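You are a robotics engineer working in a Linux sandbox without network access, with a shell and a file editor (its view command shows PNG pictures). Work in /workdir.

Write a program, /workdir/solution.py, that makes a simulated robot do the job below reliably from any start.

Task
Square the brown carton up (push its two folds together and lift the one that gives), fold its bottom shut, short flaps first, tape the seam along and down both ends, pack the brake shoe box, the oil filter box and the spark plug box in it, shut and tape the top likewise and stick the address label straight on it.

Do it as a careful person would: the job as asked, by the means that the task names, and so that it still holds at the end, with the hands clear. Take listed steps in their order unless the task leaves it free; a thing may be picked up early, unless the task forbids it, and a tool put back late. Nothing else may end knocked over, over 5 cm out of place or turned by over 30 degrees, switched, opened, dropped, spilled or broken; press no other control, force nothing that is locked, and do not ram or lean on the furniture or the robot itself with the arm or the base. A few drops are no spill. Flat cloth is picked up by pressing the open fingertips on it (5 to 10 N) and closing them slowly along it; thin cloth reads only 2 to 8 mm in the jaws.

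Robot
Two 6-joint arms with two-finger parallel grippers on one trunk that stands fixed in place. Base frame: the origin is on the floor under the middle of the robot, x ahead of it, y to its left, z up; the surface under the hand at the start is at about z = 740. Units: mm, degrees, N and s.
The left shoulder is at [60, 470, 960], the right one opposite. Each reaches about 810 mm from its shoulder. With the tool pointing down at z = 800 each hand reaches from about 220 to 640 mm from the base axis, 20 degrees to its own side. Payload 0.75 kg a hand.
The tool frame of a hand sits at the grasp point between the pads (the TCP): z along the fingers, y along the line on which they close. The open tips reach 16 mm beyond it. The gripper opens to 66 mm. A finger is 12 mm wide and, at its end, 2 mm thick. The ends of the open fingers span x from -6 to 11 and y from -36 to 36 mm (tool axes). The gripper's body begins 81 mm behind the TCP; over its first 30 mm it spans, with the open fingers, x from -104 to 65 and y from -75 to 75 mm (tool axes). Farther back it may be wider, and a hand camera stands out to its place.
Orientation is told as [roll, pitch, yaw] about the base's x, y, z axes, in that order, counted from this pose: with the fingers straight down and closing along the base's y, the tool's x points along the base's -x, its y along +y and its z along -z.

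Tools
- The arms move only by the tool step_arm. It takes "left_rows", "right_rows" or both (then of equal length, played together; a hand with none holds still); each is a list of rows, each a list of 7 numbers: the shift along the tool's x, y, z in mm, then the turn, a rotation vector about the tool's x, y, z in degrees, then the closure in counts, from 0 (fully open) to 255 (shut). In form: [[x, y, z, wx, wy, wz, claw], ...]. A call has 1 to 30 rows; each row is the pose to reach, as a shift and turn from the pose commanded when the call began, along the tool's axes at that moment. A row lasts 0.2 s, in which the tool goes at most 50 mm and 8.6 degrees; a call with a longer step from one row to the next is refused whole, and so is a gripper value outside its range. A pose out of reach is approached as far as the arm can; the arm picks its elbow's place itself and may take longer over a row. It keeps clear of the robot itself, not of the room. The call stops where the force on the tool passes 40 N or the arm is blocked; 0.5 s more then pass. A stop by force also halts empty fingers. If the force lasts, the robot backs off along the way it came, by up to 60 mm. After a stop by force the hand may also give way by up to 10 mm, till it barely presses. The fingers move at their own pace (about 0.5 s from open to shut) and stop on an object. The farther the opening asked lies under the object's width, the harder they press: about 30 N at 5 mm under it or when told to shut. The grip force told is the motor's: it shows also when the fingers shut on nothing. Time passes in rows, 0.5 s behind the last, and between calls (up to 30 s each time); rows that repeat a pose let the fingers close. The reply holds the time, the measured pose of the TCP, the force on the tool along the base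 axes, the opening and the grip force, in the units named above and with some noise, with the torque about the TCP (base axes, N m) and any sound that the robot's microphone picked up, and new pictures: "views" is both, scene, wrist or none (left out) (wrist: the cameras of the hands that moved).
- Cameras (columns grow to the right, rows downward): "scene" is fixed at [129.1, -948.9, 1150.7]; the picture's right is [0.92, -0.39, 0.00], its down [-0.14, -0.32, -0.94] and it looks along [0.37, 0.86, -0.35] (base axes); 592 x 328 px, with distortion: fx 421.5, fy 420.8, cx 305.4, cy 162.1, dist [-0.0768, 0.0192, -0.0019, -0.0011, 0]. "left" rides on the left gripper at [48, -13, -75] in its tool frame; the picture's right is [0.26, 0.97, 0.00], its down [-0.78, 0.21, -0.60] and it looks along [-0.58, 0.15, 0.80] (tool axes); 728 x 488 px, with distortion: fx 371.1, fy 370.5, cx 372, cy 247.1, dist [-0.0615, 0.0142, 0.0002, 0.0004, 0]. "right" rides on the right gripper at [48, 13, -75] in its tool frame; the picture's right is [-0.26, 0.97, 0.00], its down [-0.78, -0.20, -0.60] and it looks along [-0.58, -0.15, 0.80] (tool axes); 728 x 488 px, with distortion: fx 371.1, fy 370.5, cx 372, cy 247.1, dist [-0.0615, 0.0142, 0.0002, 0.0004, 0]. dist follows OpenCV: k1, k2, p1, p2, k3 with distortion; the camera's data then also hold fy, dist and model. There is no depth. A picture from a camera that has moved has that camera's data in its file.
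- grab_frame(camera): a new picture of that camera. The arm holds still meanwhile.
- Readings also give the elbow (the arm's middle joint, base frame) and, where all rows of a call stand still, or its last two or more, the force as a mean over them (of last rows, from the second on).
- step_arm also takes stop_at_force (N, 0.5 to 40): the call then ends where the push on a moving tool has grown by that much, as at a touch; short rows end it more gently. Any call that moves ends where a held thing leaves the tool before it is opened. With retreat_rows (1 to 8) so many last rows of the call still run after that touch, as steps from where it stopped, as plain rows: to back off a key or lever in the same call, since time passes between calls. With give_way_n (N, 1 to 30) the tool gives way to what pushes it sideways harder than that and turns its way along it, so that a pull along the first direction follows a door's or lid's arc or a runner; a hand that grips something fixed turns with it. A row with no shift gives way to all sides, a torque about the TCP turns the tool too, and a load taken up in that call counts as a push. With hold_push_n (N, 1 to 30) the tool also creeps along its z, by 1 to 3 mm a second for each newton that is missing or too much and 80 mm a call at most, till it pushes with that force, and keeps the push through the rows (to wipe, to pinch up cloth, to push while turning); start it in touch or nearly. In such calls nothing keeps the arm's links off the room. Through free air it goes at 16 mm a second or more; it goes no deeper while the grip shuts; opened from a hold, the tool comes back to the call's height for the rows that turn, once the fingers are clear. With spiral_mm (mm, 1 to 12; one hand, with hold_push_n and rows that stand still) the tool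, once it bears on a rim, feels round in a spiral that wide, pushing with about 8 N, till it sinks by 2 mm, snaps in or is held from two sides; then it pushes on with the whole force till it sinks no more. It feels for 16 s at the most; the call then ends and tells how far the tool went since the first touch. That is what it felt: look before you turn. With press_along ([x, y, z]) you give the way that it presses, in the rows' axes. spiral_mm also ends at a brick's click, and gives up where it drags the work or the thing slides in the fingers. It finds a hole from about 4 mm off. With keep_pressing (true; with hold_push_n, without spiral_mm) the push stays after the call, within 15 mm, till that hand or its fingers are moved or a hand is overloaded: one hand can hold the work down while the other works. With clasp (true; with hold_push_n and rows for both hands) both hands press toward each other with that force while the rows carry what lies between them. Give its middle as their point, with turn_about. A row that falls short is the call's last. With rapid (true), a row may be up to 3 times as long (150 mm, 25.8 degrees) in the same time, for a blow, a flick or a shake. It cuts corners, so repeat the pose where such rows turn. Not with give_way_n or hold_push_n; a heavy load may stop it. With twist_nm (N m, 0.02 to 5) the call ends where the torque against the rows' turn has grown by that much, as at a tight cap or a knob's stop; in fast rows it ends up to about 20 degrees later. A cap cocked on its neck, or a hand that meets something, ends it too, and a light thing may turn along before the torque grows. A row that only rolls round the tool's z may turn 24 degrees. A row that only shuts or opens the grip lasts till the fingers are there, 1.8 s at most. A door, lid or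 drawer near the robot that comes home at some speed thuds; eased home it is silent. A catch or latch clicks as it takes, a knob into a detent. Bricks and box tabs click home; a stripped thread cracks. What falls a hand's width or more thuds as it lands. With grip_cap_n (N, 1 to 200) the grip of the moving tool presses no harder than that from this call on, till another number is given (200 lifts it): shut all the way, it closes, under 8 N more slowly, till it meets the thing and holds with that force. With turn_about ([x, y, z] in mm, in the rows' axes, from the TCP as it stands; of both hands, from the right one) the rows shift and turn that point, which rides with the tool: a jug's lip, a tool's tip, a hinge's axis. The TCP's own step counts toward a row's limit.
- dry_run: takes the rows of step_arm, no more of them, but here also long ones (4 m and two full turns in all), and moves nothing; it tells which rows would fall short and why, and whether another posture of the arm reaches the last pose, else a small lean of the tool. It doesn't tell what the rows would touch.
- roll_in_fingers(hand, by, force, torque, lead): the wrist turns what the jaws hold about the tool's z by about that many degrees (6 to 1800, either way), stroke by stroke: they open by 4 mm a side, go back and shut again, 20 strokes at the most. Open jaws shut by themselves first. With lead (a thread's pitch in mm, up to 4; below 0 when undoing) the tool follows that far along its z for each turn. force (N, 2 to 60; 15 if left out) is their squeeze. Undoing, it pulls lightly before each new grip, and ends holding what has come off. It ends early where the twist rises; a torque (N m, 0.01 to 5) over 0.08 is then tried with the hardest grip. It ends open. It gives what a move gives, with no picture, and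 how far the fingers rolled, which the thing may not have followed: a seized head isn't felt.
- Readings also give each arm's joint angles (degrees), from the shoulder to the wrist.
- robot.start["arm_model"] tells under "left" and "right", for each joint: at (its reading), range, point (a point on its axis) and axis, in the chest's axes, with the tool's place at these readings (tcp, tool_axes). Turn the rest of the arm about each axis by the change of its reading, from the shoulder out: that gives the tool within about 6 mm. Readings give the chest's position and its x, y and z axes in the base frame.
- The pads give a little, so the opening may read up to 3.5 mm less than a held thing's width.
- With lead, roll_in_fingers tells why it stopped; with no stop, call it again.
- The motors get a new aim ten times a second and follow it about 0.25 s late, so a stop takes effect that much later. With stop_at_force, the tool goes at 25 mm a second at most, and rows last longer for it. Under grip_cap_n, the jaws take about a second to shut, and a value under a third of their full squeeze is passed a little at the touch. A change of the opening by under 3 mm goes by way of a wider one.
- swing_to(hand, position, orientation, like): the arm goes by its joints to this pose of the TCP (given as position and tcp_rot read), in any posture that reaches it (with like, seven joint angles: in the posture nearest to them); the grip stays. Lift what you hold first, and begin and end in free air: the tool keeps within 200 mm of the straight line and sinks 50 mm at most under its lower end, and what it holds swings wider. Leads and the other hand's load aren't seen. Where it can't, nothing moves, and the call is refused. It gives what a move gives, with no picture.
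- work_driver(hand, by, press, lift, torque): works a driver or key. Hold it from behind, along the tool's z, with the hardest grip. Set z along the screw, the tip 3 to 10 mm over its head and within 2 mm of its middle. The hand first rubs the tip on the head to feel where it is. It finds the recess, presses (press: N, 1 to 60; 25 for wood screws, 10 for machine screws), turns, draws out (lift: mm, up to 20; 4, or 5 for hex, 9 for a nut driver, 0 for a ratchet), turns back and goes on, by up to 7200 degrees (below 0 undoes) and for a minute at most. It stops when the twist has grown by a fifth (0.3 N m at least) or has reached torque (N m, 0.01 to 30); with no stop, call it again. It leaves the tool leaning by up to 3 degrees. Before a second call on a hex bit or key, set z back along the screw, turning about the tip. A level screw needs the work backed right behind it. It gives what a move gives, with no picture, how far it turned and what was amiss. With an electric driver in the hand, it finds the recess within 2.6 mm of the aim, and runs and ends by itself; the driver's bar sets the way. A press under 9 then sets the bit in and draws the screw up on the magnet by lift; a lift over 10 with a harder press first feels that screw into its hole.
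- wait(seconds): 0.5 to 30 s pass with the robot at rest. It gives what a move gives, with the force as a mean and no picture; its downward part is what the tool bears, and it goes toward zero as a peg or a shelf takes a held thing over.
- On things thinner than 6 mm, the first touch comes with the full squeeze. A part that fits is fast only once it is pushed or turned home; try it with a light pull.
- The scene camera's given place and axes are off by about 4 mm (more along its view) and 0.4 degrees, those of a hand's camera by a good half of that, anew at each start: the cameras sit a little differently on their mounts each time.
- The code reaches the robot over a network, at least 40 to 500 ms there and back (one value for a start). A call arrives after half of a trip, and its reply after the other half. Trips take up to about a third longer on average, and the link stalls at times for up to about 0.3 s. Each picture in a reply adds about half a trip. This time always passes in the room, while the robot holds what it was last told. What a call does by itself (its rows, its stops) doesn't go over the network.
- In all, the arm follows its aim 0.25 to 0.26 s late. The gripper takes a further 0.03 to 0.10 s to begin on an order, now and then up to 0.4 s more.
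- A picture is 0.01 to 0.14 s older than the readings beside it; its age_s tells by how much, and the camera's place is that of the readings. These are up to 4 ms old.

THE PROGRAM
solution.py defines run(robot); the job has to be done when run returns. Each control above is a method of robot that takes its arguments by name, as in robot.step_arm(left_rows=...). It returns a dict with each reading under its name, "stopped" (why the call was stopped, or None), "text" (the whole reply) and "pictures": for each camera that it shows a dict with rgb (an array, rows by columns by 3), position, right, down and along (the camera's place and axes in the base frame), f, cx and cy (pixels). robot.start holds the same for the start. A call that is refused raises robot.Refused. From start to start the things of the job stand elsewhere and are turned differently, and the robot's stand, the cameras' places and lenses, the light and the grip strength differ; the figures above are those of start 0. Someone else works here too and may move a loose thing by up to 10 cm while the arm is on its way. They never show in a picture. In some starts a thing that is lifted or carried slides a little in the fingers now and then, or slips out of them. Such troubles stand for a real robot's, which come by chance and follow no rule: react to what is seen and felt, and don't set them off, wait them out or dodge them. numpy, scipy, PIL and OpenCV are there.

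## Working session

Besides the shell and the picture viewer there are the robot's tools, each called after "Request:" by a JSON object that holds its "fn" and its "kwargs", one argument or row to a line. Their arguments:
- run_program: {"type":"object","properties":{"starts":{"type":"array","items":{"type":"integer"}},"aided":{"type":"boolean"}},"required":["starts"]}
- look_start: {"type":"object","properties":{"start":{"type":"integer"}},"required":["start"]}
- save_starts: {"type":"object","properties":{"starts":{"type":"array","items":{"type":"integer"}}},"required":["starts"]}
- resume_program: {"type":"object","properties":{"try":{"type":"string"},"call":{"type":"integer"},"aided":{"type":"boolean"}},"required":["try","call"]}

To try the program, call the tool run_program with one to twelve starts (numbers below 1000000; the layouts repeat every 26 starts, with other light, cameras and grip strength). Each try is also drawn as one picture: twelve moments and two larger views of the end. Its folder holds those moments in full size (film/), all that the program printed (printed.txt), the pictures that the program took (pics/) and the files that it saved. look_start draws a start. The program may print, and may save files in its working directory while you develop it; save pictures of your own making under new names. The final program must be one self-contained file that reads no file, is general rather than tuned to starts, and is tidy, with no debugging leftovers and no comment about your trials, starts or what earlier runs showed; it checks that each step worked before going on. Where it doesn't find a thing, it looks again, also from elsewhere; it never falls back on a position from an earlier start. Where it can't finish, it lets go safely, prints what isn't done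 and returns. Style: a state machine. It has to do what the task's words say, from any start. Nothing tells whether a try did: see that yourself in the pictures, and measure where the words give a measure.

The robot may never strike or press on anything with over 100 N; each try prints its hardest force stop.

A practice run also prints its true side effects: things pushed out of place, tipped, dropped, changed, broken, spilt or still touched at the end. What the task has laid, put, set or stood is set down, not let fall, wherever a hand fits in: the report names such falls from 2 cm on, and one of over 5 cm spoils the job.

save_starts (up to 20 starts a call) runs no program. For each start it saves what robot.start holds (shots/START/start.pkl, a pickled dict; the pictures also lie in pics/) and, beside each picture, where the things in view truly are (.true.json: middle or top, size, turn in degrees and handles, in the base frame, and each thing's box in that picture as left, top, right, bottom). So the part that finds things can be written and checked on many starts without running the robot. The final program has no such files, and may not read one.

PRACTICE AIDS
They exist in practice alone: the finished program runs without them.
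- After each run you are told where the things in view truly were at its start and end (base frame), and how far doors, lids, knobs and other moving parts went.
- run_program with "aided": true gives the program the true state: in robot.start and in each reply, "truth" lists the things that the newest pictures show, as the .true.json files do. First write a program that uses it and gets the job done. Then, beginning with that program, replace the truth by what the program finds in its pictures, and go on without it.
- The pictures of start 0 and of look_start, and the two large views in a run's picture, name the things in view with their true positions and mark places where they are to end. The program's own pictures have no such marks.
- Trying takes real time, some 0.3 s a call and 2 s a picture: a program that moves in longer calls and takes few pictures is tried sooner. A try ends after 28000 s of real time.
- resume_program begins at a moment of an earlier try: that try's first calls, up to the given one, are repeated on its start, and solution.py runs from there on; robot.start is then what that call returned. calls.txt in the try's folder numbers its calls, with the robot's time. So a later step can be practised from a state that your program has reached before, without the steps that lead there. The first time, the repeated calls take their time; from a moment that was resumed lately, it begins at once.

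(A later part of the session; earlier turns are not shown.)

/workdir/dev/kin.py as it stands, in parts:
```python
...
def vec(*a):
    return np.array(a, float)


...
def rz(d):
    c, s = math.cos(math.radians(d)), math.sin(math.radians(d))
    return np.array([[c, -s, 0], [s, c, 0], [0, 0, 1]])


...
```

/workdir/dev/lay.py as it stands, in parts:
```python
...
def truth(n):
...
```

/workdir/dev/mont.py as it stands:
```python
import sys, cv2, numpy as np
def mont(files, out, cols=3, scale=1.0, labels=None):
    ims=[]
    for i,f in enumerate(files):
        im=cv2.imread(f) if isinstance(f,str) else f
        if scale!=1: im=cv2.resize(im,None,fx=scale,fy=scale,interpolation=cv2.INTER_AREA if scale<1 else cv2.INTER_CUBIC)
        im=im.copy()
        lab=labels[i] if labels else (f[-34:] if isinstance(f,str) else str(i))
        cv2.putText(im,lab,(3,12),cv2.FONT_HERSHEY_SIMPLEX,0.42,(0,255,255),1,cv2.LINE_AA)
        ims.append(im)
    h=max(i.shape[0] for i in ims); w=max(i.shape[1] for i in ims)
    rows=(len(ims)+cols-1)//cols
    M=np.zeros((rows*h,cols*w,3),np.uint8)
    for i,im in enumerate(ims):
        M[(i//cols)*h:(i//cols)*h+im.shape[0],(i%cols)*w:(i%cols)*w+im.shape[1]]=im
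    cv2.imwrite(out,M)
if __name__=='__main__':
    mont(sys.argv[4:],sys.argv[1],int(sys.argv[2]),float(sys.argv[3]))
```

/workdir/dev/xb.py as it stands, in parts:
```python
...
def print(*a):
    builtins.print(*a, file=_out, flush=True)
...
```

View /workdir/view/a.png

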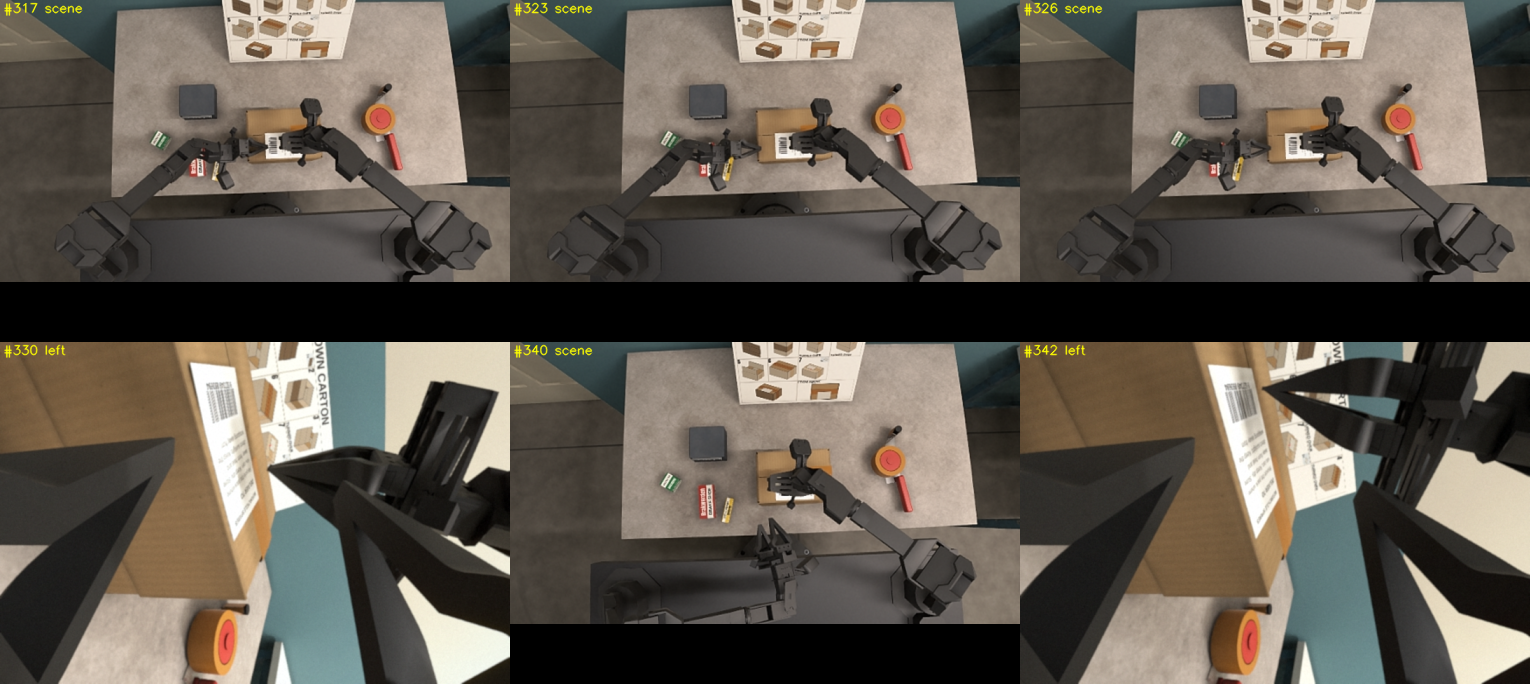

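```bash
cd /workdir
cat dev/tools.py dev/lay.py; python3 - <<'E'
exec(open('/workdir/dev/tools.py').read())
ims=[cv2.imread(f'/workdir/shots/{n}/pics/000_scene.png') for n in range(26)]
ims=[cv2.resize(i,(480,266),interpolation=cv2.INTER_AREA) for i in ims]
mont(ims,'/workdir/view/a.png',4,1.0,[str(n) for n in range(26)])
E
```

```text
import sys,pickle,glob,os
exec(open('/workdir/dev/kin.py').read()); exec(open('/workdir/dev/vis.py').read())
sys.path.insert(0,'/workdir/dev')
from mont import mont
np.set_printoptions(suppress=True, precision=1, linewidth=200)
def lastrun(): return sorted(glob.glob('/workdir/runs/*'))[-1]
def views(run=None):
    out=[]
    for d in pickle.load(open((run or lastrun())+'/views.pkl','rb')):
        v=View.__new__(View); v.__dict__.update(d); out.append(v)
    return out
def ortho(v,F,xr,yr,z,s=4,step=10):
    gx,gy=np.meshgrid(np.arange(xr[0],xr[1],1/s),np.arange(yr[1],yr[0],-1/s))
    uv=v.project(apply(F,np.stack([gx,gy,np.full_like(gx,z)],-1))).astype(np.float32)
    im=cv2.remap(v.rgb[...,::-1],uv[...,0],uv[...,1],cv2.INTER_CUBIC); im=(255*(im/255.)**0.7).astype(np.uint8); o=im.copy()
    for x in range(math.ceil(xr[0]/step)*step,xr[1],step):
        u=int((x-xr[0])*s); cv2.line(o,(u,0),(u,im.shape[0]),(255,255,0),1)
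        if x%(2*step)==0: cv2.putText(im,str(x),(u+1,im.shape[0]-4),0,0.4,(0,0,255),1)
    for y in range(math.ceil(yr[0]/step)*step,yr[1],step):
        u=int((yr[1]-y)*s); cv2.line(o,(0,u),(im.shape[1],u),(255,255,0),1)
        if y%(2*step)==0: cv2.putText(im,str(y),(2,u-1),0,0.4,(0,0,255),1)
    return cv2.addWeighted(im,0.75,o,0.25,0)
def tri(obs):
    A=np.zeros((3,3));b=np.zeros(3)
    for v,px in obs:
        d=unit(v.rays([px])[0]); M=np.eye(3)-np.outer(d,d); A+=M; b+=M@v.T[:3,3]
    p=np.linalg.solve(A,b); return p,[round(float(np.linalg.norm(v.project(p)-px)),1) for v,px in obs]
import json,pickle
exec(open('/workdir/dev/tools.py').read())
def truth(n):
    T={}
    for c in ('left','right','scene'):
        d=json.load(open(f'/workdir/shots/{n}/pics/000_{c}.true.json'))
        for t in (d if isinstance(d,list) else d['things']): T[t['name']]=t
    if 'brown carton' not in T:
        t=T['brown carton back wall']; p,c=vec(*t['pivot']),vec(*t['centre']); X=unit((p-c)*[1,1,0])
        T['brown carton']=dict(centre=list((c-150*X).round()),yaw=round(math.degrees(math.atan2(X[1],X[0]))))
    return T
def rect(c,yaw,x0,x1,y0,y1): return apply(pose([c[0],c[1],0],rz(yaw)),[[x0,y0,0],[x1,y0,0],[x1,y1,0],[x0,y1,0]])[:,:2]
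if __name__=='__main__':
  ims=[]
  for n in range(26):
    T=truth(n); S=pickle.load(open(f'/workdir/shots/{n}/start.pkl','rb'))
    s=0.27
    gy,gx=np.meshgrid(np.arange(500,-850,-1/s),np.arange(900,50,-1/s))
    v=View(S['pictures']['scene']); uv=v.project(np.stack([gx,gy,np.full_like(gx,740)],-1)).astype(np.float32)
    im=cv2.remap(v.rgb[...,::-1],uv[...,0],uv[...,1],cv2.INTER_LINEAR).copy()
    px=lambda P:np.int32(np.stack([(500-P[:,1])*s,(900-P[:,0])*s],-1))
    for k,t in T.items():
        if k=='brown carton': P=rect(t['centre'],t['yaw'],-110,260,-127,127)
        elif 'size' in t and 'centre' in t and 'label' != k[-5:]: a,b_=t['size'][:2]; P=rect(t['centre'],t['yaw'],-a/2,a/2,-b_/2,b_/2)
        else: continue
        cv2.polylines(im,[px(P)],True,(255,0,0),1)
    for y in (470,-470): cv2.circle(im,tuple(int(a) for a in px(np.array([[60,y]]))[0]),int(600*s),(0,255,0),1)
    cv2.line(im,(0,int(740*s)),(999,int(740*s)),(0,0,255),1)
    ims.append(im); g=T.get('red tape gun'); c=T['brown carton']
    0 and print(n,c['centre'][:2],c['yaw'],g and (g['centre'][:2],g['yaw']),T['label feeder']['centre'][:2] if 'label feeder' in T else None)
  mont(ims,'/workdir/view/a.png',5,1.0)
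```

View /workdir/view/a.png

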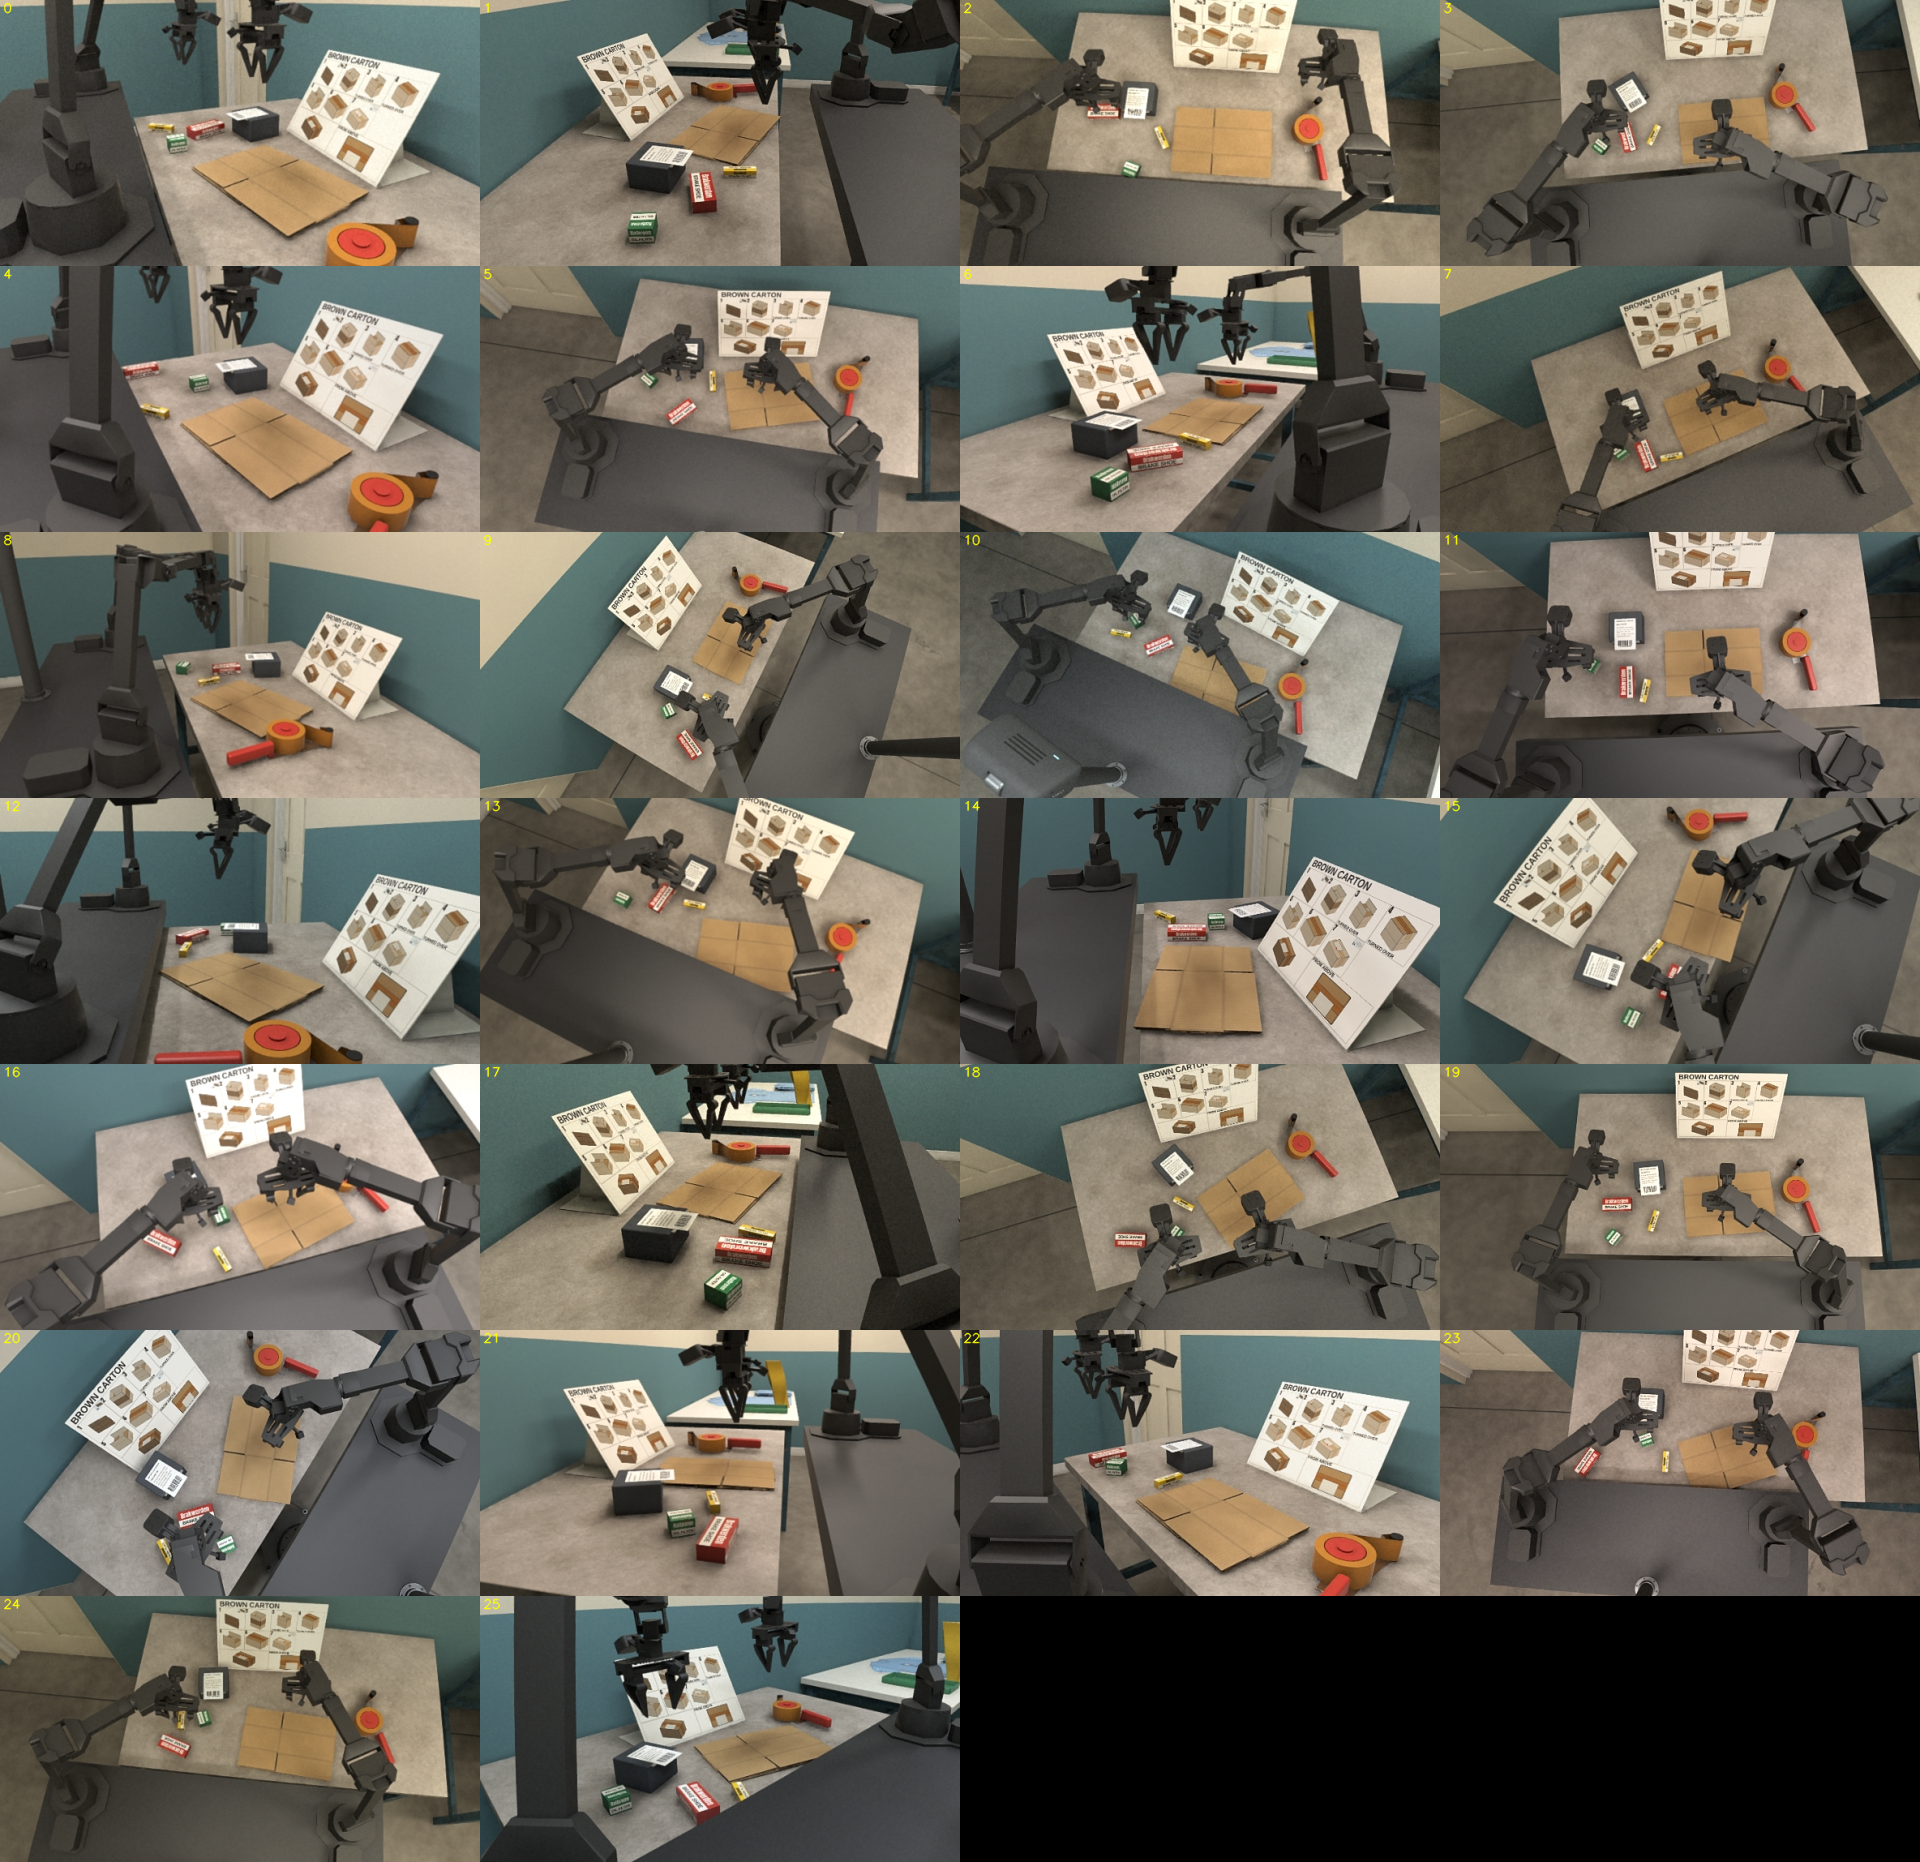

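```bash
cd /workdir; python3 dev/lay.py; python3 - <<'E'
__name__='x'
exec(open('/workdir/dev/lay.py').read())
for n in range(26):
    T=truth(n); f=lambda k:(f"{T[k]['centre'][0]:.0f},{T[k]['centre'][1]:.0f},{T[k]['yaw']:.0f}" if k in T else '-')
    off=''
    if 'label feeder' in T and 'address label' in T:
        a,b=T['label feeder'],T['address label']; off=(rz(-a['yaw'])@(vec(*b['centre'])-a['centre'])).round()[:2]
    print(n,'C',f('brown carton'),'G',f('red tape gun'),'F',f('label feeder'),'L',f('leaflet'),'b',f('brake shoe box'),'o',f('oil filter box'),'s',f('spark plug box'),off)
print([truth(n).get('leaflet') for n in (0,4,5)])
E
```

```text
0 C 451,-229,-75 G - F 555,13,-81 L - b 408,72,19 o 293,-15,180 s 275,156,144 [ -0. -26.]
1 C 496,-253,-109 G 513,-665,18 F 611,-24,-96 L - b 485,39,107 o 580,181,10 s 405,-64,8 [  1. -26.]
2 C 340,-125,-90 G 364,-526,10 F 471,120,-90 L 729,-200,-90 b 421,254,-86 o 210,121,74 s 336,25,-151 [ -0. -26.]
3 C 342,-106,-90 G - F 530,192,-63 L - b 349,218,11 o 322,329,47 s 349,110,-30 [  0. -26.]
4 C 419,-138,-80 G - F - L - b 257,340,179 o 400,136,-180 s 228,26,-51 
5 C 372,-103,-74 G - F 507,189,-81 L 662,-126,-81 b 261,172,-42 o 375,332,-121 s 413,73,-168 [ -0. -26.]
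6 C 490,-75,-90 G 514,-476,10 F 621,170,-90 L - b 463,193,47 o 466,339,-93 s 429,62,-11 [ -0. -26.]
7 C 390,-25,-90 G 414,-426,10 F 521,220,-90 L - b 325,225,0 o 376,312,106 s 283,136,77 [ -0. -26.]
8 C 439,-42,-67 G - F 639,157,-105 L - b 481,212,-7 o 307,277,58 s 381,118,8 [  1. -26.]
9 C 490,-125,-90 G 514,-526,10 F 621,120,-90 L - b 433,308,-24 o 582,229,-34 s 440,102,-180 [ -0. -26.]
10 C 266,-115,-84 G 352,-496,22 F 546,83,-90 L 656,-281,-96 b 324,99,-40 o 389,241,60 s 309,276,103 [ -0. -26.]
11 C 440,-25,-90 G 464,-426,10 F 571,220,-90 L - b 375,225,0 o 446,360,148 s 341,160,167 [ -0. -26.]
12 C 349,-24,-58 G - F - L - b 284,284,-134 o 418,360,-6 s 259,156,-103 
13 C 258,-171,-74 G 436,-565,-8 F 500,59,-94 L 706,-226,-91 b 358,152,-7 o 288,294,88 s 385,19,100 [ -0. -26.]
14 C 365,-26,-102 G - F 562,179,-72 L - b 337,161,172 o 440,224,-2 s 275,310,129 [ -0. -26.]
15 C 390,-149,-83 G - F 632,149,-82 L - b 396,89,-87 o 465,244,-89 s 504,20,77 [  0. -26.]
16 C 344,-156,-77 G 416,-479,22 F 556,112,-75 L - b 369,233,-129 o 412,20,-172 s 264,49,17 [  0. -27.]
17 C 417,-198,-105 G - F 471,70,-90 L 729,-250,-90 b 275,75,0 o 291,206,67 s 259,-6,167 [ -0. -26.]
18 C 407,-71,-72 G - F 636,119,-65 L - b 404,360,72 o 376,182,128 s 482,124,-135 [  0. -25.]
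19 C 408,-44,-85 G 437,-407,17 F 515,207,-83 L - b 401,340,-87 o 269,347,-37 s 337,188,-17 [ -0. -26.]
20 C 397,-103,-66 G 550,-485,7 F 643,100,-88 L - b 475,146,-130 o 341,168,57 s 492,293,-27 [  0. -26.]
21 C 385,-258,3 G - F 593,4,-71 L - b 367,164,86 o 456,120,29 s 417,-15,-70 [ -1. -26.]
22 C 490,-125,-90 G - F 621,120,-90 L - b 415,309,2 o 403,202,-46 s 491,28,-175 [ -0. -26.]
23 C 286,-221,-70 G 381,-608,-11 F 515,48,-90 L 725,-296,-92 b 260,291,149 o 365,51,113 s 280,-35,0 [ -0. -26.]
24 C 364,-185,-94 G - F 567,61,-82 L 765,-147,-87 b 295,183,72 o 419,84,-156 s 411,174,6 [  0. -26.]
25 C 436,-156,-108 G - F 514,116,-69 L - b 324,111,165 o 452,238,82 s 279,16,-29 [ -0. -26.]
[None, None, {'name': 'leaflet', 'centre': [662.0, -126.0, 873.0], 'size': [420.0, 193.0, 265.0], 'yaw': -81.0, 'tilt': 0, 'foot_top_z': [740.0, 1005.0], 'box': [293, 30, 433, 112]}]
```

View /workdir/view/a.png

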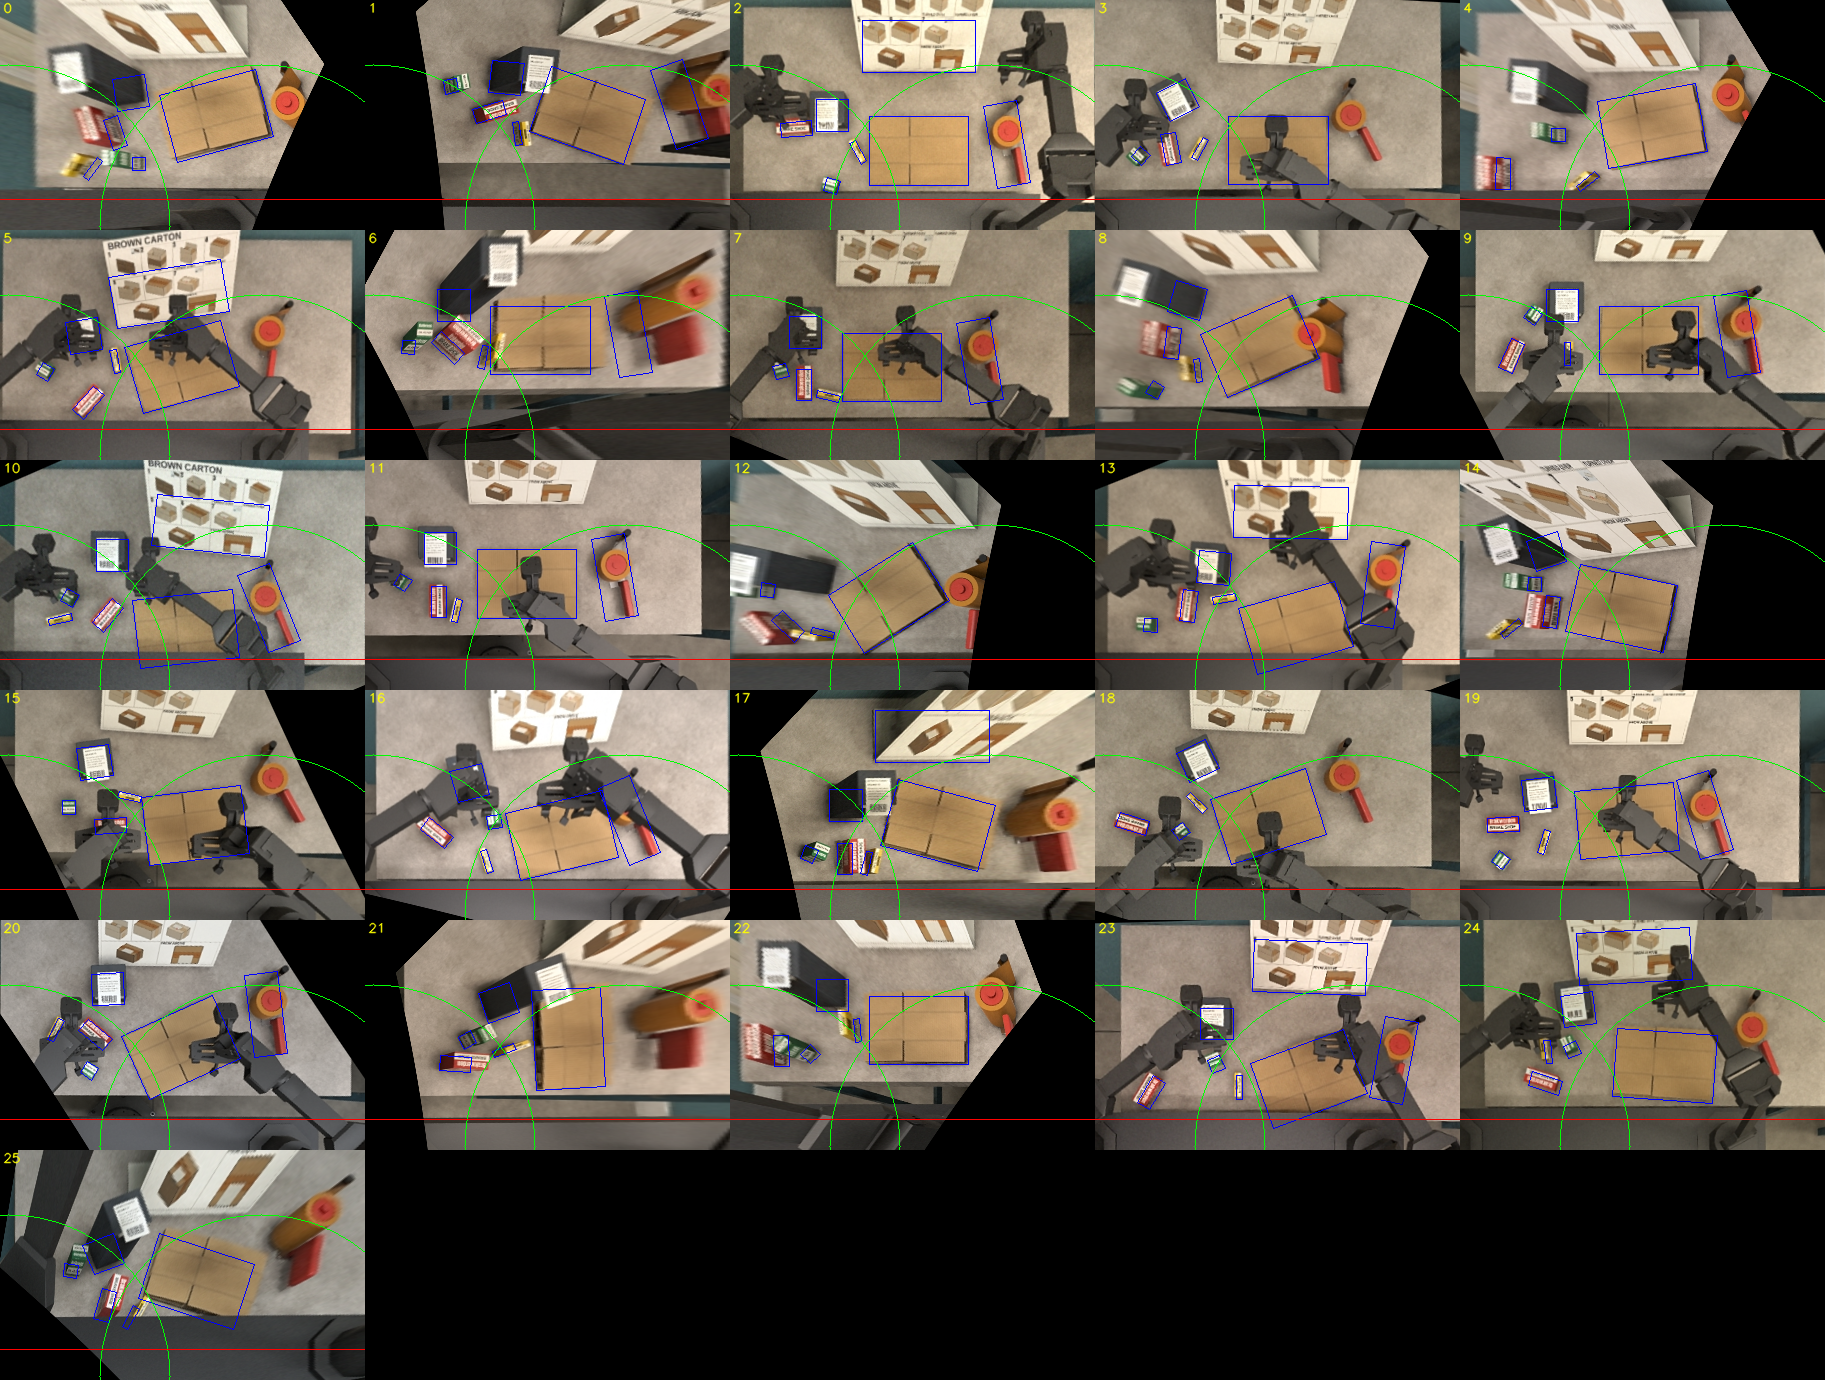

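```bash
cd /workdir; ls; ls dev; wc -l dev/*.py
```

```text
__pycache__
dev
pics
runs
shots
solution.py
start0
view
ba.py
base.py
ck.py
ck_state.py
dry.py
e_a.py
e_cal.py
e_gun.py
e_gun2.py
e_hand.py
e_sq.py
e_sq2.py
e_sq3.py
e_tape.py
fitcal.py
fitsag.py
geo.py
kin.py
lay.py
mk.sh
mont.py
mot.py
nose.py
o.sh
pln.py
sift_test.py
tools.py
vis.py
xb.py
xbot.py
xc.py
xf.py
xg.py
xs.py
zoom.py
   91 dev/ba.py
   10 dev/base.py
    6 dev/ck.py
    2 dev/ck_state.py
   44 dev/dry.py
   14 dev/e_a.py
   24 dev/e_cal.py
   26 dev/e_gun.py
   32 dev/e_gun2.py
   12 dev/e_hand.py
   21 dev/e_sq.py
   27 dev/e_sq2.py
    3 dev/e_sq3.py
   27 dev/e_tape.py
   43 dev/fitcal.py
   20 dev/fitsag.py
  159 dev/geo.py
  147 dev/kin.py
   31 dev/lay.py
   18 dev/mont.py
  248 dev/mot.py
   12 dev/nose.py
  103 dev/pln.py
   16 dev/sift_test.py
   27 dev/tools.py
   38 dev/vis.py
  109 dev/xb.py
   75 dev/xbot.py
   64 dev/xc.py
   92 dev/xf.py
   58 dev/xg.py
   31 dev/xs.py
    7 dev/zoom.py
 1637 total
```

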